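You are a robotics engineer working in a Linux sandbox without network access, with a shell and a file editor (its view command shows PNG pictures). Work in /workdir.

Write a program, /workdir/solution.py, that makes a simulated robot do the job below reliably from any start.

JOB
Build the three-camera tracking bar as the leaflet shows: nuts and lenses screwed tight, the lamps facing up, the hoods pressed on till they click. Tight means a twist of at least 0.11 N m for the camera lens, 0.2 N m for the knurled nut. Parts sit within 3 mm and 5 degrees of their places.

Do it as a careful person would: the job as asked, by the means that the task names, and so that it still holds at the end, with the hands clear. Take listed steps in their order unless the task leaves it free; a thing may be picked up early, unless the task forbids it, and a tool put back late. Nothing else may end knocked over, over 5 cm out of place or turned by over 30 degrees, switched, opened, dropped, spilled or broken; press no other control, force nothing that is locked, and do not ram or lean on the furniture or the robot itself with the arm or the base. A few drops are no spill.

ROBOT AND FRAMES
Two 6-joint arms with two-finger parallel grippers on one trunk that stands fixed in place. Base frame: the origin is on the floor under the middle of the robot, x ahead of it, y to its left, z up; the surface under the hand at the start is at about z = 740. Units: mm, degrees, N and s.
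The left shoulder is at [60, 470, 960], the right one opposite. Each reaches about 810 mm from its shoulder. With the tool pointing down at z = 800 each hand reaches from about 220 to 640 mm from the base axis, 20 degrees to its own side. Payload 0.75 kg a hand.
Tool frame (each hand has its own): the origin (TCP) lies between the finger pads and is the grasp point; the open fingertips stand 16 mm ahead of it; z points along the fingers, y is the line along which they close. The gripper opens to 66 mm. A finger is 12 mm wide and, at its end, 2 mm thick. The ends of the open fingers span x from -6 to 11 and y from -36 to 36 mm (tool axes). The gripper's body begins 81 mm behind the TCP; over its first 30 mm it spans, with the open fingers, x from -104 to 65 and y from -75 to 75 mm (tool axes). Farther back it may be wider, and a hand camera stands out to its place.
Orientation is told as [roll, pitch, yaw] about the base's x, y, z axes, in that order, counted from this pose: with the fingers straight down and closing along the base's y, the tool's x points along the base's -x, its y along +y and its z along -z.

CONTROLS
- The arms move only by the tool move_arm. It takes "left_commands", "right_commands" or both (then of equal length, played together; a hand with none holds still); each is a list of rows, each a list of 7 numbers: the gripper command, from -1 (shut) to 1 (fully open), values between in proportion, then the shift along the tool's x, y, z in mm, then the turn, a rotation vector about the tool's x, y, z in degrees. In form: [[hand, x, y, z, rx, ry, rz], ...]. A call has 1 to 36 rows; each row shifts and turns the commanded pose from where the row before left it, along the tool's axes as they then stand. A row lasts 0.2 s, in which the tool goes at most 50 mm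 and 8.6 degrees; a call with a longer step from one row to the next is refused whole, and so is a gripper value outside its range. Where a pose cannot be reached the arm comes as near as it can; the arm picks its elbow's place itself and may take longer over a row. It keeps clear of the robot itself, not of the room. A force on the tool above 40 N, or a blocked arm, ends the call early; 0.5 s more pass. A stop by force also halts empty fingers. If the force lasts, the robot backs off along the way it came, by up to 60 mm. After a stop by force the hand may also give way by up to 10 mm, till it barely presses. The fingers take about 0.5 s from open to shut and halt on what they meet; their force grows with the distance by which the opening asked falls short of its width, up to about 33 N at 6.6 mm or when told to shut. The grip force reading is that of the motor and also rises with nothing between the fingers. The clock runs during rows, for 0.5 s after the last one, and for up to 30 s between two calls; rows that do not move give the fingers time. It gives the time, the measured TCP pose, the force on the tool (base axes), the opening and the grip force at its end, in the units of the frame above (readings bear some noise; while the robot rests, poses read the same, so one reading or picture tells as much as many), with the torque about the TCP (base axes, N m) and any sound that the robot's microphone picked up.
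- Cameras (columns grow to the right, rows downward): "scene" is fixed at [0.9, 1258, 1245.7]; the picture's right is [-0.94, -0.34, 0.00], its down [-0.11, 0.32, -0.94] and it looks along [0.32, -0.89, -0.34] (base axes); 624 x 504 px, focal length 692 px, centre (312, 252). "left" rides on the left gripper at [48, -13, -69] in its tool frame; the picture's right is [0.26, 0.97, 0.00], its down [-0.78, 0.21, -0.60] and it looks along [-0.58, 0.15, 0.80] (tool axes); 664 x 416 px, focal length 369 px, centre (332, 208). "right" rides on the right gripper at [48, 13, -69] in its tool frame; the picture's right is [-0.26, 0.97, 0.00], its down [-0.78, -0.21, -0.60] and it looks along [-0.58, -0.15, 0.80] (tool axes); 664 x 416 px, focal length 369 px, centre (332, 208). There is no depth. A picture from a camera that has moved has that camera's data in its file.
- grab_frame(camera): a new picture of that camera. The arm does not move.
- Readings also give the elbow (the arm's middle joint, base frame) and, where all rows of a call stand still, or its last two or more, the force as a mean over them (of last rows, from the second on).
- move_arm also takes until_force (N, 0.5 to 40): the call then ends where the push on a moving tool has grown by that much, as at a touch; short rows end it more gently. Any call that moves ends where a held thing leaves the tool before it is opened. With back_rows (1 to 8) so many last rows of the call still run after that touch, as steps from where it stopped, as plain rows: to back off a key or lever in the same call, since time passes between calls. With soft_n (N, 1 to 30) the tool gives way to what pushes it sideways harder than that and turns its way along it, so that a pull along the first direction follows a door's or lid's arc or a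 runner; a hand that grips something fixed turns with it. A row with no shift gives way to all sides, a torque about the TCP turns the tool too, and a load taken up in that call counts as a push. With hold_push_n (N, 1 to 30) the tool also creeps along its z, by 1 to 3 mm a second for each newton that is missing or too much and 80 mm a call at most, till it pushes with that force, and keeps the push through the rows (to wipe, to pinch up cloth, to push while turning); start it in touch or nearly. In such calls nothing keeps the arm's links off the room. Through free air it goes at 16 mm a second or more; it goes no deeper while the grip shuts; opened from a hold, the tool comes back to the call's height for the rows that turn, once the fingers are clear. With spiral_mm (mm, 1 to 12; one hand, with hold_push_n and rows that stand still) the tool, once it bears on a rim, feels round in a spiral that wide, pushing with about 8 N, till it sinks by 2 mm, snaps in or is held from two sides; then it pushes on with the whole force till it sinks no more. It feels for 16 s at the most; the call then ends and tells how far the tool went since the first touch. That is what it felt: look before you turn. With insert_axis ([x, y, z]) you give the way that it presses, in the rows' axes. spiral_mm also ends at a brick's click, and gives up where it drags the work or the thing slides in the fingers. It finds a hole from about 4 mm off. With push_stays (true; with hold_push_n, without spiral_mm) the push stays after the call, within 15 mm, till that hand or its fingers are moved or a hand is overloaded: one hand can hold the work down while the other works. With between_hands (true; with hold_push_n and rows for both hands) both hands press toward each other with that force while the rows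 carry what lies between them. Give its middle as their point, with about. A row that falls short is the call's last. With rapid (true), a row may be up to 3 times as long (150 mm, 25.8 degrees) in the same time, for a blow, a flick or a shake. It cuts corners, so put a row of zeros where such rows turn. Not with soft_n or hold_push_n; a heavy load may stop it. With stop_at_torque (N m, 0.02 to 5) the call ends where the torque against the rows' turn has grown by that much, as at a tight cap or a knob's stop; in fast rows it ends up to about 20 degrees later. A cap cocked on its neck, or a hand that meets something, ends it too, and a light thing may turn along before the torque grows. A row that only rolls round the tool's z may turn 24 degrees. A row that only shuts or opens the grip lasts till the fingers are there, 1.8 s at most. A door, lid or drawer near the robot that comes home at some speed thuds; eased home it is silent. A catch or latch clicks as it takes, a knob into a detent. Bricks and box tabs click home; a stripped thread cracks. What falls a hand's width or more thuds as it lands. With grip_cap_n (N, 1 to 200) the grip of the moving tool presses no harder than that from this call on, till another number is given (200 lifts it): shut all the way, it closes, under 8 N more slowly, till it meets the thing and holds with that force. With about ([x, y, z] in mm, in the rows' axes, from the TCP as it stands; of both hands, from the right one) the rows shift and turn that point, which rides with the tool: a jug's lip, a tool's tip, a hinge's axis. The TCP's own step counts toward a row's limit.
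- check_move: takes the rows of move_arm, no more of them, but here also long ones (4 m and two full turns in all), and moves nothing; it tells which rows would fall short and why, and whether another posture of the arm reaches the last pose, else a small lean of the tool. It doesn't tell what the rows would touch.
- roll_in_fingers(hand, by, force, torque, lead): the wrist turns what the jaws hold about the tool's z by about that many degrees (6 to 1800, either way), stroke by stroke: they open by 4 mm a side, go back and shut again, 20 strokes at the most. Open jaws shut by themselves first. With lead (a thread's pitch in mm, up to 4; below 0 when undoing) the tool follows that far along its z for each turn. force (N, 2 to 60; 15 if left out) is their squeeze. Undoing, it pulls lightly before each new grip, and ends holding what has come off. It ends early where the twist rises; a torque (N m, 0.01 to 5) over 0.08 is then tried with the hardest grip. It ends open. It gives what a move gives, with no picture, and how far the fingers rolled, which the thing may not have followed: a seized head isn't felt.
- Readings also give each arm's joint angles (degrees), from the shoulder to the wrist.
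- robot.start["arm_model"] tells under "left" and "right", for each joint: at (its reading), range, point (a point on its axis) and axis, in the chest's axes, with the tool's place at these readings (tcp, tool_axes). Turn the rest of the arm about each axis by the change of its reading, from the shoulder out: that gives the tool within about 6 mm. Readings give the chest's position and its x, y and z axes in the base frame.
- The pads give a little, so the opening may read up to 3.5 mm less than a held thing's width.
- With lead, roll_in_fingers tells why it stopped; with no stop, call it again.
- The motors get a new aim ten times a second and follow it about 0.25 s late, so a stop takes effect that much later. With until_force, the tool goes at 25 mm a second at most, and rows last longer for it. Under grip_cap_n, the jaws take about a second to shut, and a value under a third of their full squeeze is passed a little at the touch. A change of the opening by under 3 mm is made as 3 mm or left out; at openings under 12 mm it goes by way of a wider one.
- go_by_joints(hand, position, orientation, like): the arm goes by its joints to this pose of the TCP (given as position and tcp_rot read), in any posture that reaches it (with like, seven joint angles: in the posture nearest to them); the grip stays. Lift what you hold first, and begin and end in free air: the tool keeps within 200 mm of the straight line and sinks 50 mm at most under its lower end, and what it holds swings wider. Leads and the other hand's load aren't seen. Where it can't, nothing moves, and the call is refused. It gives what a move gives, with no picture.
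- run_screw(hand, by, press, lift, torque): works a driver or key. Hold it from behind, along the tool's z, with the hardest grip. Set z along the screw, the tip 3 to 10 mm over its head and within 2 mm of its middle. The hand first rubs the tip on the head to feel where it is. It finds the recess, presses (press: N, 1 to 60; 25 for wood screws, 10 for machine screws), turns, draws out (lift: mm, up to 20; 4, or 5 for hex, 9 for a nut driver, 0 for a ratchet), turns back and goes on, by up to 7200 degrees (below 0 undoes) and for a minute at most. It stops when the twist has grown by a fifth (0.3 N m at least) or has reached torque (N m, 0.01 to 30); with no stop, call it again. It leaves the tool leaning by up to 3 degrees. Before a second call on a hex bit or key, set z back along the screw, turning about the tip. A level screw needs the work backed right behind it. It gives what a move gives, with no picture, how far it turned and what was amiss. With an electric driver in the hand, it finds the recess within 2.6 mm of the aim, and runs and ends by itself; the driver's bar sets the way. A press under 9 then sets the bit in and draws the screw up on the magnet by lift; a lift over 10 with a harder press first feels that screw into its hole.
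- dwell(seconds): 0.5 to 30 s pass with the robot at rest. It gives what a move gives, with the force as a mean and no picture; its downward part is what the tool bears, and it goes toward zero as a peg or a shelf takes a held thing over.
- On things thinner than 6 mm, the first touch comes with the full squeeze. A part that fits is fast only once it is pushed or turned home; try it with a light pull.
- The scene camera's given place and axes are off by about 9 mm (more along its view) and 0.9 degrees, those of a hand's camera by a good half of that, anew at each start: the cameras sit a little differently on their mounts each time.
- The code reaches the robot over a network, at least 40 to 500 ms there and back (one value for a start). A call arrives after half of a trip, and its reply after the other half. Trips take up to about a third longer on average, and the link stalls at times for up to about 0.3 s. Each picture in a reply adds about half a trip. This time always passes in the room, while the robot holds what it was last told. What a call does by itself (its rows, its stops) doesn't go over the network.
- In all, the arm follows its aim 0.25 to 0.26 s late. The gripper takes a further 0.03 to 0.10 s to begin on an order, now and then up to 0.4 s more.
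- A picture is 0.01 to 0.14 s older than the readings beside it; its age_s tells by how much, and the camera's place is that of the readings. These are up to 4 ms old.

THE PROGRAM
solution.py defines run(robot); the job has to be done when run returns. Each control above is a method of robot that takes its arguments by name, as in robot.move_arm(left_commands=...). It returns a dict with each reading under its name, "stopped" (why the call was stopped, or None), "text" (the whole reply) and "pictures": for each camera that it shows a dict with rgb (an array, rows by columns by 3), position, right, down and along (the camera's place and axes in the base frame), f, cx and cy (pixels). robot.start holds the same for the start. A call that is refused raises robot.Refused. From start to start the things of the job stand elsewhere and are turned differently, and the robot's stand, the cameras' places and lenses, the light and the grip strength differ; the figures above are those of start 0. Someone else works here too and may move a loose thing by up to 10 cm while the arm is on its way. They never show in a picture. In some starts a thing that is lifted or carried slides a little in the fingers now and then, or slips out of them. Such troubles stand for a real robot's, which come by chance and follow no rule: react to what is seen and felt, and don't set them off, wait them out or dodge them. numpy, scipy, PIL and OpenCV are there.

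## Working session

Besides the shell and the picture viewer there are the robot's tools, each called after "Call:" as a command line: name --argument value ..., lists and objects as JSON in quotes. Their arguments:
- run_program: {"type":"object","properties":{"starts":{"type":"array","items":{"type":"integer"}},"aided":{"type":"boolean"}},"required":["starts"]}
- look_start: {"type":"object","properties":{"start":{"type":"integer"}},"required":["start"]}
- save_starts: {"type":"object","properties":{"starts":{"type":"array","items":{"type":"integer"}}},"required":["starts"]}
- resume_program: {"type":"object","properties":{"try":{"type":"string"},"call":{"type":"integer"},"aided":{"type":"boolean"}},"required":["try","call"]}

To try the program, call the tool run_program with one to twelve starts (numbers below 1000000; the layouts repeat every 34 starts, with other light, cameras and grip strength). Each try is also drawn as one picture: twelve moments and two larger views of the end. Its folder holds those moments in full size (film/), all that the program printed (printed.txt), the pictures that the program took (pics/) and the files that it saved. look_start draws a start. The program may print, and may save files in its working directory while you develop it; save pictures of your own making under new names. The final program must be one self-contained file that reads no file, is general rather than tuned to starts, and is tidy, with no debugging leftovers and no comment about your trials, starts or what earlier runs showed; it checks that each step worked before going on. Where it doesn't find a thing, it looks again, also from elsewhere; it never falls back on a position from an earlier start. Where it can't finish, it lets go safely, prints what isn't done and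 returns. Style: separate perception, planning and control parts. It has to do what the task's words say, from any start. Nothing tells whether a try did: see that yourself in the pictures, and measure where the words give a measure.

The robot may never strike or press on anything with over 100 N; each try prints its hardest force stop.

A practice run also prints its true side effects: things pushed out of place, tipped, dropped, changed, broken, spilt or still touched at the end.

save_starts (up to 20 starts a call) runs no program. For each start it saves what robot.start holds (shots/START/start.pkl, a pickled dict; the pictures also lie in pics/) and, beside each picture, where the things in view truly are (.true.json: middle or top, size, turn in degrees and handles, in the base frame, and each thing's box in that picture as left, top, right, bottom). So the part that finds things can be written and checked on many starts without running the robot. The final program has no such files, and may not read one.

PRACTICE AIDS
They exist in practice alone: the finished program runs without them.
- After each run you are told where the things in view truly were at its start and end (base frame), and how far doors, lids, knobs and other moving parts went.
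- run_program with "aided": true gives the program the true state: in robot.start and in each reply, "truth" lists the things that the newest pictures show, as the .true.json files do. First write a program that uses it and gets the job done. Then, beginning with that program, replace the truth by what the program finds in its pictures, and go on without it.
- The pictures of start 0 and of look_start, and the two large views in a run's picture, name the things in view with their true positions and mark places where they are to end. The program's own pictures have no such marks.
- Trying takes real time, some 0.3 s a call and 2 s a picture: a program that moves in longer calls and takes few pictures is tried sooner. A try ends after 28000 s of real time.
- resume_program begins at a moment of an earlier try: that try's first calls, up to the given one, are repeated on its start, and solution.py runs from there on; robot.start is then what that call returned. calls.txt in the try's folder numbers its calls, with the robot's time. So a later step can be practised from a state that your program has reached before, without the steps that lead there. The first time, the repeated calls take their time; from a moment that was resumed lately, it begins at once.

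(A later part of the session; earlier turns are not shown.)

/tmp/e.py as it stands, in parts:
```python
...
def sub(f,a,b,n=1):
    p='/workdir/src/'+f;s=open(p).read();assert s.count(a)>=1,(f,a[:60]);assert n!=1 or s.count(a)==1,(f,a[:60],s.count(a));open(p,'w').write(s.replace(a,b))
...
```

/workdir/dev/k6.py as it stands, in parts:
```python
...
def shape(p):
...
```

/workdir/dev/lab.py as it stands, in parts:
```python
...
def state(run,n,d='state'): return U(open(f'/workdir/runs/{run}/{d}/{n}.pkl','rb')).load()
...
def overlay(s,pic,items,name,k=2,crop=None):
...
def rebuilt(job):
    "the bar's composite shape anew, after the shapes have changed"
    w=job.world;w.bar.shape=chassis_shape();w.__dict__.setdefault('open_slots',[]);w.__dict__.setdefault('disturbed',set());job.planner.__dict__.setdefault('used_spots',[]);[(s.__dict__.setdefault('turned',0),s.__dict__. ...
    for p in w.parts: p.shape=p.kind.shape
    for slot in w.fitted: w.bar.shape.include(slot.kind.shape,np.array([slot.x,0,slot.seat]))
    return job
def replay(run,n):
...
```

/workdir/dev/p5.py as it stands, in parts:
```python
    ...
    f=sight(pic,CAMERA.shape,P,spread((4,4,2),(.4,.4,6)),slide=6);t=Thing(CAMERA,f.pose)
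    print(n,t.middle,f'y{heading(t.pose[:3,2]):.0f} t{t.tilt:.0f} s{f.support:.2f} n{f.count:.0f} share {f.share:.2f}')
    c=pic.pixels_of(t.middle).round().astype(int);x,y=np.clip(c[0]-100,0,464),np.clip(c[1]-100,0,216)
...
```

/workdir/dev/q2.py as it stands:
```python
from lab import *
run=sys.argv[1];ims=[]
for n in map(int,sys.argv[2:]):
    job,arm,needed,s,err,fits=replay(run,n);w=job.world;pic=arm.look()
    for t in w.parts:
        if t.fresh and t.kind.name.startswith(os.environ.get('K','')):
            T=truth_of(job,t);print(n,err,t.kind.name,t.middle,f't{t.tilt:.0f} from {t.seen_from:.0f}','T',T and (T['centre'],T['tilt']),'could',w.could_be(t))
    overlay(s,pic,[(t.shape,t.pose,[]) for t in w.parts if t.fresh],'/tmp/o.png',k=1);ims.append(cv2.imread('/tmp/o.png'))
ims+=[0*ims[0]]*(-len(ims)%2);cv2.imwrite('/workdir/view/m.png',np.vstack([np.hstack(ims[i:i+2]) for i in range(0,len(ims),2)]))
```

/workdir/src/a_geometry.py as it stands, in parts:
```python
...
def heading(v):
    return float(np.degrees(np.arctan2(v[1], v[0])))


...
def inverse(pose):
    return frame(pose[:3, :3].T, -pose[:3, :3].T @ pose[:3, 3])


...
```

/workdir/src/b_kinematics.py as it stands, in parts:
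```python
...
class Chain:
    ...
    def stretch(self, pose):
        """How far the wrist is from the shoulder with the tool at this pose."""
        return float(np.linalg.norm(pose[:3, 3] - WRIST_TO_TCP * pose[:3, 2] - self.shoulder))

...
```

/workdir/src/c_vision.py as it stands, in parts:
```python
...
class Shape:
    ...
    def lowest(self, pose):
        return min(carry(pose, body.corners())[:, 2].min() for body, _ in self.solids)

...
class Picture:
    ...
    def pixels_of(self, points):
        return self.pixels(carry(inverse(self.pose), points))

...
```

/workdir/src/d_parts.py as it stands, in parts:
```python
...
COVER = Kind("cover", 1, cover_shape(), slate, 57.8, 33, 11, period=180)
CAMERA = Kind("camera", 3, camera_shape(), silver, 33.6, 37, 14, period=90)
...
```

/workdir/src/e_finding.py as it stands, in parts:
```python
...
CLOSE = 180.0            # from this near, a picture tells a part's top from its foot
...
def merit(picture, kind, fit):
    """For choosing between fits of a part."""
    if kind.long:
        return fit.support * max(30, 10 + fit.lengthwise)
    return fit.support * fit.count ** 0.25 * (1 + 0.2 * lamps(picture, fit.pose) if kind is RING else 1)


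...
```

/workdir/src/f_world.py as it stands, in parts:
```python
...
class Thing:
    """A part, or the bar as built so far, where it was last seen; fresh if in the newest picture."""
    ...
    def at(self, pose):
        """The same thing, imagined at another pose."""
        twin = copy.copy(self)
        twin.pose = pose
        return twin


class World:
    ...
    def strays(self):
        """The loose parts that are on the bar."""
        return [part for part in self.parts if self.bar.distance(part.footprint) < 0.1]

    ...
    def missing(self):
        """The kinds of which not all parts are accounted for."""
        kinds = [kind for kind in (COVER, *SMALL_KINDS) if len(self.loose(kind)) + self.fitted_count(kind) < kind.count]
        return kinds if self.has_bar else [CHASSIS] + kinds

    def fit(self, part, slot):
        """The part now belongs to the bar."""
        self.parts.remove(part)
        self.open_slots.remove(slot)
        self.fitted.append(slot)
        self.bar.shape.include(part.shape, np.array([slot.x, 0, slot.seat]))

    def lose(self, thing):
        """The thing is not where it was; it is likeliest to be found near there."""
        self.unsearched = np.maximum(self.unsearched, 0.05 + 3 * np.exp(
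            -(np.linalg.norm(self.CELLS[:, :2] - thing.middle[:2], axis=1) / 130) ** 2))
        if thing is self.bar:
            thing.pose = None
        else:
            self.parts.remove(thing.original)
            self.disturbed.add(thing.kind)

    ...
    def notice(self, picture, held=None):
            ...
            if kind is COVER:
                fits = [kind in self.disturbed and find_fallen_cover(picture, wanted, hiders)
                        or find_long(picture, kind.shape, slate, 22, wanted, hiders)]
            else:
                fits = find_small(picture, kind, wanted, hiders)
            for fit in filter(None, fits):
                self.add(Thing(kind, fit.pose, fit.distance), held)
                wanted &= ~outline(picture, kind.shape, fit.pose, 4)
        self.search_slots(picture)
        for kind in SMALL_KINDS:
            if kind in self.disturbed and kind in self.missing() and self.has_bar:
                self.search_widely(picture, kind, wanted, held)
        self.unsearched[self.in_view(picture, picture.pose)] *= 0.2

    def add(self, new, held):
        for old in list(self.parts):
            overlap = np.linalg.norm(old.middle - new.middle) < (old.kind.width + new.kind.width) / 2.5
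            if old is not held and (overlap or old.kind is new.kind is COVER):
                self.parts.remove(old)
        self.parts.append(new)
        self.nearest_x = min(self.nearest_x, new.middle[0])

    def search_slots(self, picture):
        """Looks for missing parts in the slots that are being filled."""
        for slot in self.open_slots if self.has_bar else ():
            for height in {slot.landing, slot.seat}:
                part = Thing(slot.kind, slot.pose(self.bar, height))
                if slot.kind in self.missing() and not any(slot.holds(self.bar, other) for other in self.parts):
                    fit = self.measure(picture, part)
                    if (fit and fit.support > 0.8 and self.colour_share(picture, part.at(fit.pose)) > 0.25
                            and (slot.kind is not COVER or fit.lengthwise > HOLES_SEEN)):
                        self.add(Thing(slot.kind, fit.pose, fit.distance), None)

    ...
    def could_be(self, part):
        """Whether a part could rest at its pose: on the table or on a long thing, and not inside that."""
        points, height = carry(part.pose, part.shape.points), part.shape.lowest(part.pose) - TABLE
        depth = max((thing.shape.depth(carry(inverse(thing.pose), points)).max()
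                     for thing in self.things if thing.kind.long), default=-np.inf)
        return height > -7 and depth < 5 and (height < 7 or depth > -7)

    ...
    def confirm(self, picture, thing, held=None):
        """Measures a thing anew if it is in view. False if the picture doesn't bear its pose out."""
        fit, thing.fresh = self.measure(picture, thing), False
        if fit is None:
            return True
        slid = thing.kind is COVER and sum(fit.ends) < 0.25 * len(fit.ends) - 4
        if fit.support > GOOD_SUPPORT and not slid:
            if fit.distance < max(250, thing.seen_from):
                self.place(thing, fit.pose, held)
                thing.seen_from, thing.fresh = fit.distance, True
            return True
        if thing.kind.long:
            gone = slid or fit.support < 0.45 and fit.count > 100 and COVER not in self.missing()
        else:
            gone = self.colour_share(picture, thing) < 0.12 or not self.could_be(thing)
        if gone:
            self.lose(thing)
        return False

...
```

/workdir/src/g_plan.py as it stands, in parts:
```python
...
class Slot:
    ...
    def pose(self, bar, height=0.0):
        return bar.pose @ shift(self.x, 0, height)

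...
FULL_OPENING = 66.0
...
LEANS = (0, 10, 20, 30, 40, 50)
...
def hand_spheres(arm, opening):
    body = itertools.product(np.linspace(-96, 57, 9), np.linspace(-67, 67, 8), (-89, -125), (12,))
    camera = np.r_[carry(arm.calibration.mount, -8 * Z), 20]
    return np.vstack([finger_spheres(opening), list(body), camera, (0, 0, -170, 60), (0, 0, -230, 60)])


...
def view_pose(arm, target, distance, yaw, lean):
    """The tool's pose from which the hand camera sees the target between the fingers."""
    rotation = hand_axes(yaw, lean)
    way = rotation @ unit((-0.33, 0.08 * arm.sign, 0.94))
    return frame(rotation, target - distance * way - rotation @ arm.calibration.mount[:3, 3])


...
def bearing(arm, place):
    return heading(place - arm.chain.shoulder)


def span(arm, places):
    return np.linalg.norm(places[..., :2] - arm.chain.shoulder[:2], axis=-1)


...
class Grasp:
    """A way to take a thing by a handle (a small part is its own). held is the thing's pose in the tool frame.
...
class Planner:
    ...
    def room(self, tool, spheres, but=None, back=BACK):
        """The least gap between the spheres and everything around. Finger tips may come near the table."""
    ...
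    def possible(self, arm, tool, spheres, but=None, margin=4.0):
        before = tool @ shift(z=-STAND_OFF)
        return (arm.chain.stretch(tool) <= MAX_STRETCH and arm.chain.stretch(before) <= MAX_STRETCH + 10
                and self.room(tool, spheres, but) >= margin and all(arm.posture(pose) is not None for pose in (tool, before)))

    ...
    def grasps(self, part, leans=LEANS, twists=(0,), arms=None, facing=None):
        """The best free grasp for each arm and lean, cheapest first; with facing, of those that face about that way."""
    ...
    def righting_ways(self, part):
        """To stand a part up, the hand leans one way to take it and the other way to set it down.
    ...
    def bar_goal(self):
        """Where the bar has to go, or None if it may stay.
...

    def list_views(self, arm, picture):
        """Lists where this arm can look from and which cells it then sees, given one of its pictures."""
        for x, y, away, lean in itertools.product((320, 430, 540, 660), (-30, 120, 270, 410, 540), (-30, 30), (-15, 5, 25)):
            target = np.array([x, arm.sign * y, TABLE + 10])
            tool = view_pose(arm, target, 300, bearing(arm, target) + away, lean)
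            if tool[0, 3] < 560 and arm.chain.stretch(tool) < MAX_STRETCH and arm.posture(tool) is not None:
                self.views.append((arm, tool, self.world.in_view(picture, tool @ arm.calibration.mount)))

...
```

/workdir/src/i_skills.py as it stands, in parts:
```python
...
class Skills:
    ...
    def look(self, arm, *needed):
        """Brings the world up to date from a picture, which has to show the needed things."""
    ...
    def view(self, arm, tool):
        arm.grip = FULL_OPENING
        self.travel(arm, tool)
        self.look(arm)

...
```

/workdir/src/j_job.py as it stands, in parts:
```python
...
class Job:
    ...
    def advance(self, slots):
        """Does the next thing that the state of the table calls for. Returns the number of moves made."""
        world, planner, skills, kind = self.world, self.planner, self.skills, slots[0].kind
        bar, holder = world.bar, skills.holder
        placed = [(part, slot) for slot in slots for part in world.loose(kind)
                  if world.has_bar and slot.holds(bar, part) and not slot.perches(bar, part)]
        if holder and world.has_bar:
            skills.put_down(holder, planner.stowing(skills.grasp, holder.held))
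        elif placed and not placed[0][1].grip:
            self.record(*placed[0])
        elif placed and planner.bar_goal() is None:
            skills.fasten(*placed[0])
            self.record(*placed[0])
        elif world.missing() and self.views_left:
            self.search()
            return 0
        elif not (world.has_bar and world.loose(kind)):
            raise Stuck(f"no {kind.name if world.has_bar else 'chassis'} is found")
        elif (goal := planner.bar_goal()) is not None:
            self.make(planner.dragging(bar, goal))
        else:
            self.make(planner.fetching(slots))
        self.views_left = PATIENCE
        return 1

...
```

View /workdir/view/m.png

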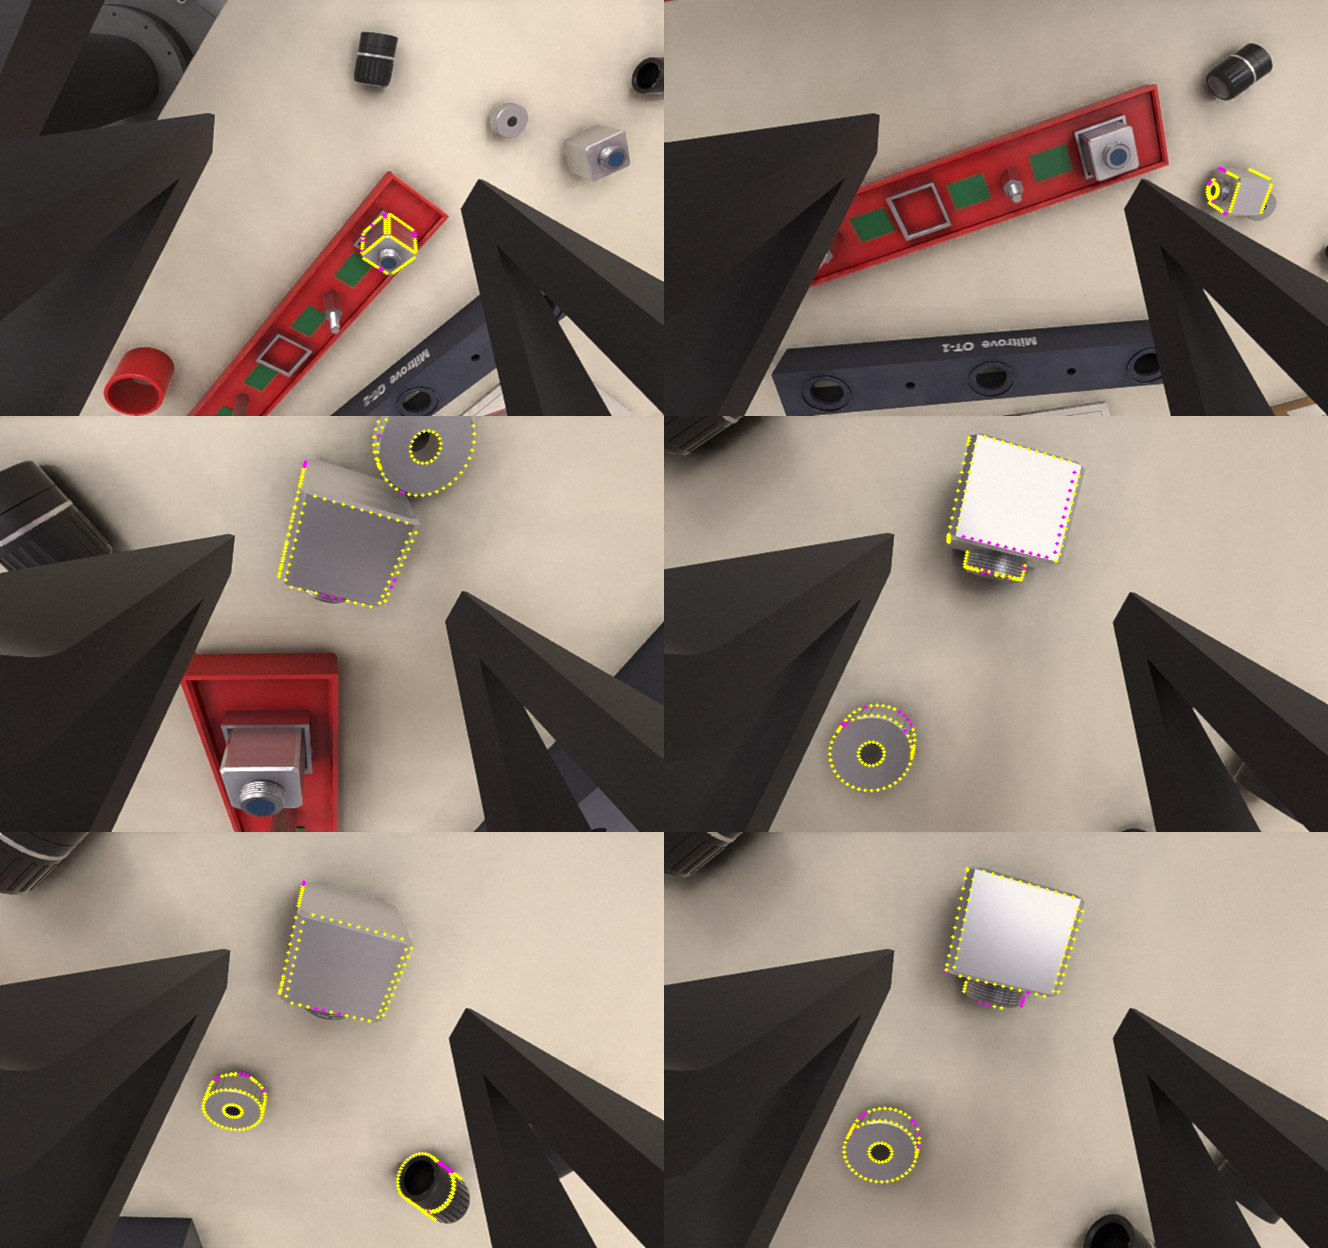

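```bash
cd /workdir/dev; cat e.py; cat > q3.py <<'E'
from e import *
sub('f_world','''        if thing is self.bar:
            thing.pose = None
        else:
            self.parts.remove(thing.original)
''','''        if thing is self.bar:
            thing.pose = None
        else:
            self.parts = [part for part in self.parts if part is not thing.original]
''')
sub('f_world','''        self.search_slots(picture)
''','''        self.search_slots(picture, held)
''')
sub('f_world','def search_slots(self, picture):','def search_slots(self, picture, held):')
sub('f_world','self.add(Thing(slot.kind, fit.pose, fit.distance), None)','self.add(Thing(slot.kind, fit.pose, fit.distance), held)')
sub('f_world','''            gone = slid or fit.support < 0.45 and fit.count > 100 and COVER not in self.missing()
''','''            hidden = COVER in self.missing() or thing is self.bar and any(part.kind is COVER for part in self.strays)
            gone = slid or fit.support < 0.45 and fit.count > 100 and not hidden
''')
sub('g_plan','''    def list_views(self, arm, picture):''','''    def close_view(self, part):
        """An arm and a pose from which a part's tilt and height can be made out."""
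        arm = min(self.arms, key=lambda arm: span(arm, part.middle))
        for lean in LEANS:
            tool = view_pose(arm, part.middle, CLOSE - 25, bearing(arm, part.middle), lean)
            if self.possible(arm, tool, hand_spheres(arm, FULL_OPENING), margin=15):
                break
        return arm, tool

    def list_views(self, arm, picture):''')
sub('j_job','''        elif (goal := planner.bar_goal()) is not None:
''','''        elif unsure := [part for part in world.strays if part.seen_from > CLOSE and not part.kind.long]:
            unsure[0].seen_from = CLOSE
            skills.view(*planner.close_view(unsure[0]))
        elif (goal := planner.bar_goal()) is not None:
''')
E
python q3.py; cat mischief.py; cat coverdrop.py
```

```text
import re
def sub(f,a,b,n=1):
    p='/workdir/src/'+f;s=open(p).read();assert s.count(a)>=1,(f,a[:60]);assert n!=1 or s.count(a)==1,(f,a[:60],s.count(a));open(p,'w').write(s.replace(a,b))
def cut(f,start,end,new):
    p='/workdir/src/'+f;s=open(p).read();i=s.index(start);j=s.index(end,i) if end else len(s);open(p,'w').write(s[:i]+new+s[j:])
# ---- recovery tests (development only) ----
import re as _re
_START=int((_re.findall(r'start(\d+)',_os.getcwd()) or [0])[-1]);_rng=np.random.default_rng(_START)
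_FLIP,_DROP=MISCHIEF.get(_START,(None,0));_D.flips=2 if _FLIP else 0;_D.victim=None;_D.tries=0
def _drop(s,arm,aside):
    k=arm.load.kind.name;pose=arm.pose;tilt=_rng.uniform(0,25)
    goal=frame(turn_about(level(_rng.uniform(0,360)),tilt)@pose[:3,:3],pose[:3,3]+aside*level(_rng.uniform(0,360))+_rng.uniform(8,35)*Z)
    if arm.posture(goal) is not None and arm.chain.stretch(goal)<590: arm.glide(goal,speed=15)
    say('  DROP',k,f'tilt {tilt:.0f} aside {aside:.0f}',(arm.pose@arm.held)[:3,3]);arm.open_to(arm.opening+10);arm.close();raise Setback('the held thing left the tool')
def _md(p,aside):
    def f(s,arm,*a):
        if arm.load and not arm.load.kind.long and not _D.flips_now and _rng.random()<p*_DROP: _drop(s,arm,_rng.uniform(0,aside))
    return f
_D.flips_now=False
_wrap(Skills,'insert',_md(1,10));_wrap(Skills,'put_down',_md(1,10));_wrap(Skills,'align',_md(.25,25))
_fetch=Planner.fetching
def _f(p,slots):
    _D.flips_now=False
    if _D.flips and slots[0].kind.name==_FLIP and _D.tries<6:
        parts=p.world.loose(slots[0].kind);_D.tries+=1
        part=min(parts,key=lambda t:np.linalg.norm(t.middle-_D.victim) if _D.victim is not None else min(span(a,t.middle) for a in p.arms))
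        twin=part.at(part.kind.flipped(part.pose))
        if not twin.upright:
            m=p.best_move(twin,p.righting_ways(twin),min(p.arms,key=lambda a:span(a,part.middle)))
            if m:
                g=m.grasp;g.thing=part;g.origin=part.at(part.levelled());g.held=inverse(g.planned)@g.origin.pose
                _D.victim=part.at(m.tool@g.held).middle;_D.flips-=2 if part.lying else 1;_D.flips=max(_D.flips,0);_D.flips_now=True;say('  FLIP',_FLIP,part.tilt);return m
        _D.flips=0
    return _fetch(p,slots)
Planner.fetching=_f
# ---- cover drop tests (development only) ----
import re as _re
_START=int((_re.findall(r'start(\d+)',_os.getcwd()) or [0])[-1]);_rng=np.random.default_rng(_START+MISCHIEF['seed'])
_D.drops=0;_D.bad=None;_D.after=0
_move=Rig.move
def _mv(rig,**k):
    arm=next((a for a in rig.arms if a.load and a.load.kind is COVER and a.side+'_commands' in k),None)
    names=[f.name for f in _tb.extract_stack()]
    if arm and 'go' in names and 'insert' in names and _D.drops<MISCHIEF['drops'] and _D.bad is None:
        rows=k[arm.side+'_commands'];i=int(_rng.integers(int(len(rows)*MISCHIEF['from']),len(rows)));_D.drops+=1
        rows=rows[:i+2]
        for r in rows[max(0,i-1):]: r[0]=1.0
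        _move(rig,**{arm.side+'_commands':rows});arm.aim=arm.joints
        b=_D.job.world.bar;say(f'  DROP row {i}/{len(k[arm.side+"_commands"])}',(inverse(b.pose)@arm.pose@arm.held)[:3,3])
        _move(rig,**{arm.side+'_commands':[[1.0,0,0,0,0,0,0]]*3})
        T=[t for t in _D.job.rig.robot.grab_frame(camera='scene').get('truth') or [] if 'cover' in t['name'] or 'chassis' in t['name'] or t['name']=='tracker camera']
        T2=[t for t in _D.job.rig.robot.grab_frame(camera=arm.other.side).get('truth') or [] if 'cover' in t['name']]
        say('  LANDED',[(t['name'].split()[-1],t['centre'],t['yaw'],t['tilt']) for t in T+T2])
        c=next((t for t in T+T2 if 'cover' in t['name']),None)
        if c and (c['tilt']>2 or c['centre'][2]>760): _D.bad=_D.n
        part,arm.load=arm.load,None;_D.job.world.lose(part.at(arm.pose@arm.held));arm.grip=FULL_OPENING
        raise Setback('the held thing left the tool')
    return _move(rig,**k)
Rig.move=_mv
_advance=Job.advance
def _a(job,slots):
    if _D.bad is not None and MISCHIEF['stop']:
        _os.makedirs('state',exist_ok=True)
        with open(f'state/{_D.n}.pkl','wb') as f: _P(f).dump(job)
        say(f'== call {_D.n} bad');w=np.exp(-(np.linalg.norm(World.CELLS[:,:2]-job.world.bar.pose[:2,3]-(50,0),axis=1)/170)**2)
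        for i in range(MISCHIEF['stop']):
            arm,tool=job.planner.best_view(w);job.skills.view(arm,tool);w[job.world.in_view(_D.last,_D.last.pose)]*=.6
        raise _Abort
    return _advance(job,slots)
Job.advance=_aTraceback (most recent call last):
  File "/workdir/dev/q3.py", line 2, in <module>
    sub('f_world','''        if thing is self.bar:
    ~~~^^^^^^^^^^^^^^^^^^^^^^^^^^^^^^^^^^^^^^^^^^^
                thing.pose = None
                ^^^^^^^^^^^^^^^^^
    ...<5 lines>...
                self.parts = [part for part in self.parts if part is not thing.original]
                ^^^^^^^^^^^^^^^^^^^^^^^^^^^^^^^^^^^^^^^^^^^^^^^^^^^^^^^^^^^^^^^^^^^^^^^^
    ''')
    ^^^^
  File "/workdir/dev/e.py", line 3, in sub
    p='/workdir/src/'+f;s=open(p).read();assert s.count(a)>=1,(f,a[:60]);assert n!=1 or s.count(a)==1,(f,a[:60],s.count(a));open(p,'w').write(s.replace(a,b))
                          ~~~~^^^
FileNotFoundError: [Errno 2] No such file or directory: '/workdir/src/f_world'
```

```bash
cd /workdir/dev; sed -i "s/sub('f_world'/sub('f_world.py'/; s/sub('g_plan'/sub('g_plan.py'/; s/sub('j_job'/sub('j_job.py'/" q3.py && python q3.py && cd .. && cat tools/build.py && sed -n 1,200p dev/hooks.py | cut -c1-220
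```

```text
"python tools/build.py [dev [RUN CALL]] -> solution.py"
import glob,os,re,sys
HEAD=open('/workdir/src/head.txt').read()
parts=[]
for f in sorted(glob.glob('/workdir/src/[a-z]_*.py')):
    lines=[l for l in open(f).read().split('\n') if not re.match(r'(from \S+ import|import) ',l)]
    parts.append('\n'.join(lines).strip('\n'))
text=HEAD+'\n\n'+'\n\n\n'.join(parts)+'\n'
if len(sys.argv)>1:
    text+='\n\nRESUME=%r\nGUARD=%s\n'%(sys.argv[2:] or None,os.environ.get('G',"(9,4,2200,4500,'')"))+open('/workdir/dev/hooks.py').read()
if os.environ.get('M'): text+='MISCHIEF=%s\n'%os.environ['M']+open('/workdir/dev/'+os.environ.get('MF','mischief.py')).read()
open('/workdir/solution.py','w').write(text);compile(text,'solution.py','exec');print(text.count('\n'),'lines')
# ---- development hooks (not part of the final program) ----
import pickle as _pk, time as _time, traceback as _tb, os as _os
np.set_printoptions(precision=1,suppress=True,linewidth=220)
class _D: f=None;n=0;t=0;truth=[];pic=0;job=None;reply=None;t0=_time.time()
def say(*a):
    _D.f=_D.f or open('out.txt','w');print(*a,file=_D.f,flush=True)
class _Robot:
    def __init__(s,r): s.r=r;s.start=r.start;s.Refused=r.Refused
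    def __getattr__(s,n):
        def f(**k):
            _D.n+=1;r=getattr(s.r,n)(**k);_D.t=r.get('t',_D.t)
            if n=='grab_frame': _D.truth=r.get('truth') or [];_os.makedirs('looks',exist_ok=True);_pk.dump((r['pictures'][k['camera']],_D.truth),open(f'looks/s{_D.n}.pkl','wb'))
            else: _D.reply=r
            h=[l for l in r['text'].split('\n') if l.startswith('heard')]
            h+=[l[:200] for l in r['text'].split('\n') if 'out of reach' in l]
            if h or r.get('stopped'): say('      !!',_D.n,h,(r.get('stopped') or '')[:100])
            return r
        return f
def _tr(thing):
    k=thing.kind.name.split()[-1];c=[t for t in _D.truth if t['name'].split()[-1]==k]
    if not c or thing.pose is None: return None
    return min(c,key=lambda t:np.linalg.norm(np.array(t['centre'][:2])-thing.middle[:2]))
def _desc(thing):
    if thing.pose is None: return thing.kind.name+' lost'
    t=_tr(thing);s=f"{thing.kind.name.split()[-1]}{'' if thing.fresh else '(stale)'} s{getattr(thing,'support',0):.2f} {thing.middle} y{heading(thing.pose[:3,2 if thing.lying else 0]):.1f} t{thing.tilt:.1f}"
    return s+(f" |T {t['centre']} y{t['yaw']} t{t['tilt']}" if t else '')
def _snap(pic,tag,things):
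    _D.pic+=1;im=(255*(pic.colour[...,::-1]*.72).clip(0,1)**.7).astype('uint8').copy();back=inverse(pic.pose)
    for th in things:
        if th.pose is None: continue
        e=Edges(pic,th.shape,back@th.pose,[(s,back@p) for s,p in _D.job.world.in_front(pic,th)])
        for p in e.pixels: cv2.circle(im,tuple(np.round(p*16).astype(int)),8,(0,255,255) if th.fresh else (255,0,255),-1,cv2.LINE_AA,4)
    cv2.putText(im,f'{_D.n} {tag}',(4,16),0,.55,(255,0,0),2);cv2.imwrite(f'd{_D.n:04d}.jpg',im)
def _wrap(cls,name,before=None,after=None):
    old=getattr(cls,name)
    def new(s,*a,**k):
        if before: before(s,*a,**k)
        r=old(s,*a,**k)
        if after: after(s,r,*a,**k)
        return r
    setattr(cls,name,new)
_notice=World.notice
def _n(w,pic,held=None):
    before=list(w.things);_notice(w,pic,held);_D.last=pic
    for t in before:
        if t not in w.things: say('    - gone',_desc(t))
    for t in w.things:
        if t not in before: say('    + new',_desc(t))
World.notice=_n
_sight=sight
def sight(picture,shape,guess,*a,**k):
    f=_sight(picture,shape,guess,*a,**k);_D.fits.append((f.pose,f.support));return f
_D.fits=[]
_look=Skills.look
def _l(s,arm,*needed):
    _D.fits=[];_D.last=None;_os.makedirs('looks',exist_ok=True);v,s.planner.views=s.planner.views,[]
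    with open(f'looks/{_D.n+1}.pkl','wb') as f: _P(f).dump((_D.job,arm,needed))
    s.planner.views=v
    try: _look(s,arm,*needed)
    finally:
        if _D.last is not None:
            for t in s.world.things:
                t.support=next((v for p,v in _D.fits if p is t.pose),0)
            H=s.holder;shown=list(dict.fromkeys([*needed,*([arm.load] if arm.load else [])]))
            say(f'    look {_D.n} {arm.side[0]}',' ; '.join(map(_desc,shown)))
            b=s.world.bar
            for t in shown:
                if t is not b and b in shown and b.pose is not None:
                    r=inverse(b.pose)@t.pose;T,B=_tr(t),_tr(b);x=''
                    if T and B:
                        d=np.array(T['centre'])-B['centre'];x=f"T {b.pose[:3,:3].T[:2,:2]@d[:2]} {T['foot_top_z'][0]-740}"
                    say('         rel',r[:3,3],f'tilt {angle_between(r[:3,2],Z):.1f} yaw {wrap(heading(r[:3,0]),t.kind.period or 1e-3):.2f}',x,*(['held',H.held[:3,3],f'open {H.opening}'] if H and t is H.load else []))
            _snap(_D.last,_tb.extract_stack()[-2].name,s.world.things)
Skills.look=_l
def _force(a): return np.array(_D.reply[a.side+'_ft_force'])
_wrap(Skills,'make',lambda s,m:say(f'  MOVE {m.grasp.arm.side} {m.grasp.thing.kind.name} {m.grasp.thing.middle} lean {m.grasp.lean} twist {m.grasp.twist} yaw {heading(m.grasp.planned[:3,1])-90:.0f} ->',('slot',m.slot.x) 
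_wrap(Skills,'take',after=lambda s,r,g:say('    taken open',g.arm.opening,'off',step_of(inverse(g.tool())@g.arm.pose)[:3],'F',_force(g.arm)))
_wrap(Skills,'fasten',lambda s,p,slot:say('  FASTEN',p.kind.name,slot.x))
def _h(a):
    b=_D.job.world.bar
    return (inverse(b.pose)@a.pose@(a.held if a.load else np.eye(4)))[:3,3] if b.pose is not None else ''
_wrap(Arm,'press',lambda a,f:setattr(_D,'h',_h(a)),lambda a,r,f:say(f'      press {f}',_D.h,'->',_h(a),'F',_force(a)))
_wrap(Arm,'wiggle',after=lambda a,r,g,f,rad,l:say(f'      wiggle {rad} ->',_h(a),'F',_force(a)))
def _sk(a,*x): _D.tr=[_h(a)]
_wrap(Arm,'sink',_sk,lambda a,r,g,st,f:(say(f'      sink {r}',*_D.tr,'F',_force(a)),setattr(_D,'tr',None)))
_D.tr=None
_wrap(Arm,'ease_to',after=lambda a,*x:_D.tr is not None and _D.tr.append(_h(a)))
_J=open('joints.txt','w')
def _send(a,r,steps,aim,**k):
    st=[f.name for f in _tb.extract_stack() if f.name not in('new','_send','send','play','follow','run','_run','build','<module>','_l')][-3:]
    _J.write(f"{_D.n} {a.side[0]} {'.'.join(st):32s} n{len(steps)} q {np.array2string(np.degrees(a.joints),precision=2)} lead {np.array2string(np.degrees(aim-a.joints),precision=2)} p {a.pose[:3,3]} F {_force(a)} o {a.op
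_wrap(Arm,'send',after=_send)
_wrap(Arm,'settle',lambda a,*x,**k:setattr(_D,'n0',_D.n),lambda a,r,g,*x,**k:say(f'      settle {_D.n-_D.n0} calls',a.pose[:3,3]-g[:3,3]))
def _r(a,r,angle,*x,**k):
    if angle>0: say(f'      stroke {a.roll:.0f} stop {r} twist {a.twist:.2f}',_h(a),'F',_force(a),a.opening)
    elif angle>-STROKE: _D.tw.append((round(float(a.twist),2),a.opening))
_D.tw=[]
_wrap(Arm,'roll_to',after=_r)
_wrap(Skills,'tighten',lambda *a:setattr(_D,'tw',[]),lambda s,r,a,slot,fr:say(f'      tighten {r:.2f} idle',np.array2string(fr,precision=2),'net',[round(x[0]-y,2) for x,y in zip(_D.tw,fr.tolist())],[x[1] for x in _D.tw],
_wrap(Arm,'close',lambda a,*x:setattr(_D,'h',_h(a)),lambda a,r,*x:x and say('      close',_D.h,'->',_h(a),a.opening))
_SHARED={k.name:k for k in (CHASSIS,COVER,*SMALL_KINDS)};_SHARED.update({k.name+'.s':k.shape for k in list(_SHARED.values())})
class _P(_pk.Pickler):
    def persistent_id(s,o):
        if isinstance(o,_Robot): return 'robot'
        if isinstance(o,type) and globals().get(o.__name__) is o and o.__module__==Job.__module__: return 'class '+o.__name__
        return next((k for k,v in _SHARED.items() if v is o),None) if isinstance(o,(Kind,Shape)) else None
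def _adv(job,slots):
    say(f'== call {_D.n} t {_D.t:.0f} real {_time.time()-_D.t0:.0f} step {slots[0].kind.name} x{len(slots)} missing',[k.name for k in job.world.missing()])
    _os.makedirs('state',exist_ok=True)
    with open(f'state/{_D.n}.pkl','wb') as f: _P(f).dump(job)
    if _D.n>GUARD[2] or _time.time()-_D.t0>GUARD[3] or _os.path.exists('/workdir/STOP') or slots[0].kind.name==GUARD[4]: raise _Abort
_wrap(Job,'advance',_adv)
class _Abort(BaseException): pass
_D.sb=0;_D.row=0
def _rec(j):
    say('  SETBACK',_tb.format_exc().strip().split('\n')[-1][:200]);_D.sb+=1;_D.row+=1
    if _D.sb>=GUARD[0] or _D.row>=GUARD[1]: raise _Abort
_wrap(Job,'recover',_rec)
_wrap(Job,'record',lambda *a:setattr(_D,'row',0))
def _cal(j,r):
    for a in j.rig.arms: say('cal',a.side,len(a.calibration.finger_fits),[(f.count,round(f.support,2),p) for _,f,p in a.calibration.sightings],np.degrees(a.calibration.offsets),a.calibration.values[6:9])
_wrap(Job,'calibrate',after=_cal)
_run=run
def run(robot):
    robot=_Robot(robot)
    try:
        if RESUME:
            class U(_pk.Unpickler):
                def persistent_load(s,k): return robot if k=='robot' else globals()[k[6:]] if k.startswith('class ') else _SHARED[k]
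            job=U(open(f'/workdir/runs/{RESUME[0]}/state/{RESUME[1]}.pkl','rb')).load();_D.job=job;_D.n=int(RESUME[1])
            for a,b in zip(sum(job.steps,[]),sum(leaflet(),[])): a.__dict__.update({**b.__dict__,'turned':a.turned})
            Job.__init__=lambda s,r:setattr(s,'__dict__',job.__dict__);Job.calibrate=lambda s:None
        else: _wrap(Job,'__init__',after=lambda j,r,x:setattr(_D,'job',j))
        _run(robot)
    except _Abort: say('ABORT');print('dev abort')
    except BaseException:
        say(_tb.format_exc());raise
    finally: say(f'END calls {_D.n} t {_D.t:.0f} real {_time.time()-_D.t0:.0f}')
```

```bash
cd /workdir && G="(9,5,400,900,'cover')" python tools/build.py dev 038_start149 96
```

```text
2673 lines
```

Call:
resume_program --try "038_start149" --call 96 --aided true

```text
start 149: the program ran to its end; ended at 337 s after 49 calls; force stops 0; side effects: none; picture: runs/039_start149/film.png
truly, at the start (base frame, mm): tracker chassis middle [445.0, 57.0, 770.0], turned -93.0 degrees; tracker cover middle [591.0, 77.0, 758.0], turned -97.0 degrees; tracker camera middle [311.0, 174.0, 758.0], turned 126.0 degrees; lamp ring middle [550.0, -268.0, 745.0], turned -3.0 degrees; tracker camera middle [542.0, 371.0, 758.0], turned -117.0 degrees; lamp ring middle [445.0, -355.0, 745.0], turned 73.0 degrees; tracker camera middle [431.0, 442.0, 758.0], turned 178.0 degrees; lamp ring middle [347.0, -325.0, 745.0], turned 33.0 degrees; camera lens middle [340.0, 312.0, 754.0], turned -61.0 degrees; lens hood middle [342.0, -63.0, 758.0], turned -17.0 degrees; camera lens middle [496.0, 509.0, 754.0], turned 143.0 degrees; lens hood middle [402.0, -242.0, 758.0], turned -96.0 degrees; camera lens middle [538.0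, 447.0, 754.0], turned 38.0 degrees; lens hood middle [669.0, -384.0, 758.0], turned -29.0 degrees; knurled nut middle [460.0, 344.0, 748.0], turned -64.0 degrees; knurled nut middle [362.0, -163.0, 748.0], turned 171.0 degrees
truly, at the end (base frame, mm): tracker chassis middle [445.0, 41.0, 770.0], turned -89.0 degrees; tracker cover middle [591.0, 77.0, 758.0], turned -97.0 degrees; tracker camera middle [447.0, -119.0, 769.0], turned 91.0 degrees; lamp ring middle [550.0, -268.0, 745.0], turned -3.0 degrees; tracker camera middle [446.0, 40.0, 769.0], turned -89.0 degrees; lamp ring middle [445.0, -355.0, 745.0], turned 73.0 degrees; tracker camera middle [444.0, 201.0, 769.0], turned -179.0 degrees; lamp ring middle [347.0, -325.0, 745.0], turned 33.0 degrees; camera lens middle [340.0, 312.0, 754.0], turned -61.0 degrees; lens hood middle [342.0, -63.0, 758.0], turned -17.0 degrees; camera lens middle [496.0, 509.0, 754.0], turned 143.0 degrees; lens hood middle [402.0, -242.0, 758.0], turned -96.0 degrees; camera lens middle [538.0, 447.0, 754.0], turned 38.0 degrees; lens hood middle [669.0, -384.0, 758.0], turned -29.0 degrees; knurled nut middle [460.0, 344.0, 748.0], turned -64.0 degrees; knurled nut middle [362.0, -163.0, 748.0], turned 171.0 degrees
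dev abort
```

```bash
cd /workdir && grep -v 'sink\|press\|rel \|settle' runs/039_start149/out.txt | cut -c1-200 | head -40; echo; grep -v 'sink\|press\|rel \|settle' runs/038_start150/out.txt | tail -32 | cut -c1-200
```

```text
== call 96 t 0 real 273 step camera x2 missing []
    look 98 l 
== call 98 t 237 real 280 step camera x2 missing []
  MOVE left chassis [438.8  42.3 747. ] lean 0 twist 0.0 yaw 0 -> drag [473.8  42.5 746.5] yaw -3
    look 100 l chassis s0.82 [436.8  41.9 748.5] y90.0 t0.3 |T [443.0, 42.0, 770.0] y-90.0 t0
    taken open 40.5 off [ 0.8 -0.2  1.2] F [0.9 0.  5.5]
    look 111 l 
== call 111 t 265 real 325 step camera x2 missing []
  MOVE left chassis [460.8  38.5 748.1] lean 0 twist 0.0 yaw -6 -> drag [437.   40.  748.1] yaw 0
    look 113 l chassis s0.98 [461.1  38.4 747.6] y83.8 t0.3 |T [467.0, 39.0, 770.0] y-96.0 t0
    taken open 40.5 off [ 0.1 -0.2  0. ] F [2.2 0.  3.1]
    look 122 l 
== call 122 t 288 real 363 step camera x2 missing []
== call 122 t 288 real 363 step camera x1 missing []
  MOVE left camera [534.  368.9 759.5] lean 0 twist 0 yaw -26 -> ('slot', 0.0) [439.7  40.4 770. ] yaw 1
    look 124 l camera s0.91 [536.5 370.7 758.4] y63.1 t0.3 |T [542.0, 371.0, 758.0] y-117.0 t0
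    taken open 33.0 off [0.2 0.3 0.2] F [-1.5  0.8  2.8]
    look 129 l chassis s0.95 [439.3  40.8 748.1] y90.4 t0.2 |T [445.0, 41.0, 770.0] y-89.0 t0 ; camera s1.00 [439.4  44.7 795.1] y90.2 t1.2 |T [446.0, 45.0, 794.0] y-90.0 t1
    look 134 l chassis s0.91 [439.3  40.6 748.3] y90.4 t0.2 |T [445.0, 41.0, 770.0] y-89.0 t0 ; camera s1.00 [439.8  40.5 785.2] y90.5 t0.0 |T [446.0, 41.0, 784.0] y-89.0 t0
    look 141 l chassis s0.85 [439.2  40.7 748.3] y90.4 t0.2 |T [445.0, 41.0, 770.0] y-89.0 t0 ; camera s0.99 [439.3  40.1 770.1] y90.4 t0.4 |T [446.0, 40.0, 769.0] y-90.0 t0
    look 145 l chassis s0.90 [439.1  40.8 748. ] y90.5 t0.2 |T [445.0, 41.0, 770.0] y-89.0 t0 ; camera s0.98 [438.9  40.2 770.8] y90.5 t0.1 |T [446.0, 40.0, 769.0] y-89.0 t0
== call 145 t 336 real 430 step camera x1 missing []
== call 145 t 336 real 430 step cover x1 missing []
ABORT
END calls 145 t 336 real 430

    look 124 r chassis s0.94 [556.3 -34.3 747.6] y92.1 t0.2 |T [556.0, -36.0, 770.0] y-88.0 t0
    taken open 40.5 off [-0.4  0.  -0.4] F [-9.7 -5.5  2.4]
    - gone chassis lost
    look 137 r 
Traceback (most recent call last):
  File "solution.py", line 2626, in run
    _run(robot)
    ~~~~^^^^^^^
  File "solution.py", line 2484, in run
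    job.build()
    ~~~~~~~~~^^
  File "solution.py", line 2400, in build
    moves += self.advance(self.world.open_slots)
             ~~~~~~~~~~~~^^^^^^^^^^^^^^^^^^^^^^^
  File "solution.py", line 2665, in _a
    return _advance(job,slots)
  File "solution.py", line 2530, in new
    r=old(s,*a,**k)
  File "solution.py", line 2434, in advance
    self.make(planner.dragging(bar, goal))
    ~~~~~~~~~^^^^^^^^^^^^^^^^^^^^^^^^^^^^^
  File "solution.py", line 2457, in make
    self.planner.used_spots.append(move.grasp.thing.middle)
                                   ^^^^^^^^^^^^^^^^^^^^^^^
  File "solution.py", line 984, in middle
    return carry(self.pose, self.kind.height / 2 * Z)
  File "solution.py", line 93, in carry
    return np.asarray(points, float) @ pose[:3, :3].T + pose[:3, 3]
                                       ~~~~^^^^^^^^
TypeError: 'NoneType' object is not subscriptable

END calls 137 t 352 real 451
```

```bash
cd /workdir/dev && cat > q4.py <<'E'
from lab import *
job=rebuilt(state('039_start149',98));w=job.world;p=job.planner
s=w.strays[0];print(s.middle,s.tilt,heading(s.pose[:3,2]),s.seen_from,s.fresh,s.upright,s.askew,'rel',(inverse(w.bar.pose)@s.pose)[:3,3],s.shape.lowest(s.pose))
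print(len(p.righting_ways(s)),len(p.grasps(s)))
for lean in (0,20,-20):
  for yaw in [heading(axis)+side for axis in s.pose[:3,:2].T for side in (-90,90)]:
    g=Grasp(job.rig.arms[0],s,s,yaw,lean);print(lean,round(yaw),g.tip,g.planned[:3,3],round(p.room(g.planned,hand_spheres(g.arm,g.opening),s),1),round(g.arm.chain.stretch(g.planned)))
E
python q4.py; K=cam python q2.py 039_start149 98; grep -v 'sink\|press\|rel \|settle' ../runs/038_start150/out.txt | grep -B8 -A3 'look 124 r' | cut -c1-200; grep -E '^1(2[5-9]|3[0-7]) ' ../runs/038_start150/joints.txt | cut -c1-230
```

```text
[437.4 204.2 766.5] 163.38938503766843 89.62183612458048 131.24436152556777 True False True rel [156.7   0.4  44.4] 747.0535412113062
0 0
0 90 9.408120550992862 [437.4 207.7 773.7] 1.3 460
0 270 9.408120550992862 [437.4 200.7 773.7] 1.3 464
0 0 9.408120550992862 [440.9 204.2 773.7] 1.2 465
0 180 9.408120550992862 [433.9 204.2 773.7] 1.2 459
20 90 9.408120550992862 [437.4 204.7 775.7] 1.3 503
20 270 9.408120550992862 [437.4 203.7 775.7] 1.3 426
20 0 9.408120550992862 [437.9 204.2 775.7] 1.3 408
20 180 9.408120550992862 [436.9 204.2 775.7] 1.2 519
-20 90 9.408120550992862 [437.4 210.3 772.9] 1.3 423
-20 270 9.408120550992862 [437.4 198.1 772.9] 1.3 508
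-20 0 9.408120550992862 [443.5 204.2 772.9] 1.3 524
-20 180 9.408120550992862 [431.3 204.2 772.9] 1.3 403
98 None camera [437.4 204.2 766.5] t163 from 131 T ([443.0, 202.0, 773.0], 17) could True
    look 109 l lens s0.00 [385.9 177.6 753.6] y-166.1 t90.2 |T [386.0, 174.0, 754.0] y-167.0 t90
    taken open 26.5 off [-0.7  1.3 -0.9] F [ 3.9 -5.7 -0.2]
    look 115 l lens s1.00 [508.4 398.2 778.9] y-39.9 t14.2 |T [508.0, 396.0, 775.0] y141.0 t16
    - gone camera(stale) s0.00 [570.1 320.1 760.1] y69.9 t0.1 |T [573.0, 317.0, 758.0] y160.0 t0
    + new camera s0.00 [589.5 308.9 761.3] y73.8 t0.1 |T [573.0, 317.0, 758.0] y160.0 t0
    look 121 l 
== call 121 t 311 real 405 step camera x3 missing []
  MOVE right chassis [555.2 -33.6 747.2] lean 10 twist 0.0 yaw 2 -> drag [437.   40.  747.2] yaw 0
    look 124 r chassis s0.94 [556.3 -34.3 747.6] y92.1 t0.2 |T [556.0, -36.0, 770.0] y-88.0 t0
    taken open 40.5 off [-0.4  0.  -0.4] F [-9.7 -5.5  2.4]
    - gone chassis lost
    look 137 r 
125 r make.make.take                   n12 q [ 31.81  52.07  63.59 -10.25  55.77  27.05] lead [-0.35  0.68 -0.18  0.36 -0.17 -0.45] p [ 564.5 -194.7  772.7] F [-10.   -6.    1.8] o 56.9
126 r make.take.settle                 n4 q [31.66 52.16 63.54 -9.97 55.95 26.83] lead [-0.17  0.54 -0.13  0.12  0.04 -0.16] p [ 564.3 -195.7  771.9] F [-10.7  -6.7   1.8] o 56.9
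127 r make.take.settle                 n4 q [31.68 52.24 63.39 -9.48 56.14 26.54] lead [-0.2   0.45  0.01  0.13 -0.16 -0.24] p [ 563.4 -194.4  771.6] F [-10.7  -6.4   1.8] o 56.9
128 r make.take.close                  n5 q [31.66 52.28 63.31 -9.37 56.14 26.46] lead [-0.18  0.41  0.1  -0.04 -0.03 -0.01] p [ 563.6 -194.1  771.6] F [-9.7 -5.5  2.4] o 40.5
129 r drag.haul.glide                  n17 q [ 43.46  42.41  83.24 -14.66  48.1   47.97] lead [ 3.71 -0.46  0.03  1.37  0.11 -1.04] p [ 460.  -146.1  771.6] F [12.   0.4 -2.2] o 42.4
130 r drag.haul.ease_to                n5 q [ 44.93  42.36  83.4  -14.79  48.09  49.52] lead [ 3.5  -0.33 -0.29  1.33  0.39 -1.25] p [ 451.2 -136.7  771.4] F [ 6.4 -1.  -6.1] o 42.4
131 r drag.haul.ease_to                n5 q [ 46.62  42.36  83.32 -14.73  48.58  50.8 ] lead [ 3.07 -0.14 -0.59  1.14  0.28 -1.23] p [ 440.4 -126.2  771.6] F [ 1.5 -7.8  3.5] o 42.6
132 r drag.haul.ease_to                n5 q [ 47.88  42.47  83.03 -14.49  48.97  51.44] lead [ 2.43  0.17 -1.14  0.89  0.39 -1.31] p [ 432.4 -117.6  771.7] F [ -5.5 -12.1  -1.9] o 42.8
133 r drag.haul.ease_to                n5 q [ 48.06  42.81  82.3  -14.46  49.36  51.03] lead [ 1.64  0.14 -1.05  0.98  0.23 -1.62] p [ 432.9 -114.8  771.9] F [ -7.5 -12.7  -1.6] o 42.8
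134 r drag.let_go.relax                n2 q [ 47.87  42.85  82.33 -14.89  48.89  51.27] lead [ 0.19 -0.04 -0.03  0.44  0.47 -0.24] p [ 435.8 -115.7  771.7] F [ 2.9  3.5 -0.7] o 42.6
135 r drag.let_go.open_to              n3 q [ 47.88  42.83  82.39 -15.01  48.62  51.28] lead [ 0.18 -0.02 -0.09  0.56  0.74 -0.25] p [ 436.3 -115.3  771.7] F [ 2.3  3.1 -0.7] o 58.6
136 r drag.let_go.glide                n7 q [ 48.55  37.39  83.34 -14.9   52.86  50.92] lead [ 0.4  -0.77  0.24  0.58  0.58 -0.06] p [ 429.9 -115.4  814.4] F [ 7.7  7.5 -2.9] o 58.6
```

```bash
cd /workdir/dev && cat > q5.py <<'E'
from lab import *
run,n=sys.argv[1],int(sys.argv[2])
job,arm,needed,s,err,fits=replay(run,n);w=job.world;pic=arm.look();t=(w.strays or [None])[0];ims=[]
for f in fits:
    tw=t.at(f.pose)
    if np.linalg.norm(tw.middle-t.middle)<25 and f.count<400:
        print(tw.middle,round(tw.tilt),round(heading(f.pose[:3,2])),f's{f.support:.2f} n{f.count:.0f}',round(merit(pic,CAMERA,f),2),w.could_be(tw))
        c=pic.pixels_of(t.middle).round().astype(int);x,y=np.clip(c[0]-110,0,444),np.clip(c[1]-100,0,216)
        overlay(s,pic,[(t.shape,f.pose,[])],'/tmp/o.png',crop=(x,y,x+220,y+200));ims.append(cv2.imread('/tmp/o.png'))
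ims=ims[:8];ims+=[0*ims[0]]*(-len(ims)%4);cv2.imwrite('/workdir/view/m.png',np.vstack([np.hstack(ims[i:i+4]) for i in range(0,len(ims),4)]))
E
python q5.py 039_start149 98; sed -n 1,30p ../src/c_vision.py
```

```text
[441.5 199.3 766.3] 15 -106 s0.83 n100 2.64 True
[441.5 199.4 766.4] 15 -107 s0.82 n101 2.6 True
[442.5 197.2 765.7] 169 11 s0.61 n106 1.96 True
[437.4 204.2 766.5] 163 90 s0.97 n102 3.08 True
from a_geometry import *
# ======================================================================================
# Perception: pictures, edge models and their fitting
# ======================================================================================

TABLE = 740.0
TABLE_NEAR, TABLE_FAR, TABLE_SIDE = 225.0, 790.0, 640.0    # the part of the table where things may lie

# What changes across an edge. Glass is bluer or darker than what is around it, black less blue or darker.
RED, GREEN, BLUE, LIGHT, ANY, GLASS, BLACK = range(7)
CUE_STEP = np.array([0.10, 0.06, 0.05, 0.22, 0.10, 0.05, 0.05])    # a clear change of each cue
FAINT = 1

# When an edge counts: on the near or far half of a circle, or in a view from above, from not above, or from under it.
ALWAYS, NEAR, FAR = (0, 0, 0), (1, 0, 0), (-1, 0, 0)
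STEEP, SHALLOW, UNDER = (0, 1, 0.45), (0, -1, -0.45), (0, -1, 0.45)


def outside(excess):
    """Signed distance to a solid, from how far points lie beyond each pair of its faces."""
    return np.linalg.norm(np.maximum(excess, 0), axis=1) + np.minimum(excess.max(1), 0)


class Box:
    def __init__(self, size, bottom, top, at=(0.0, 0.0)):
        half = np.broadcast_to(size, 2) / 2
        self.low = np.r_[np.subtract(at, half), bottom]
        self.high = np.r_[np.add(at, half), top]

    def shifted(self, by):
```

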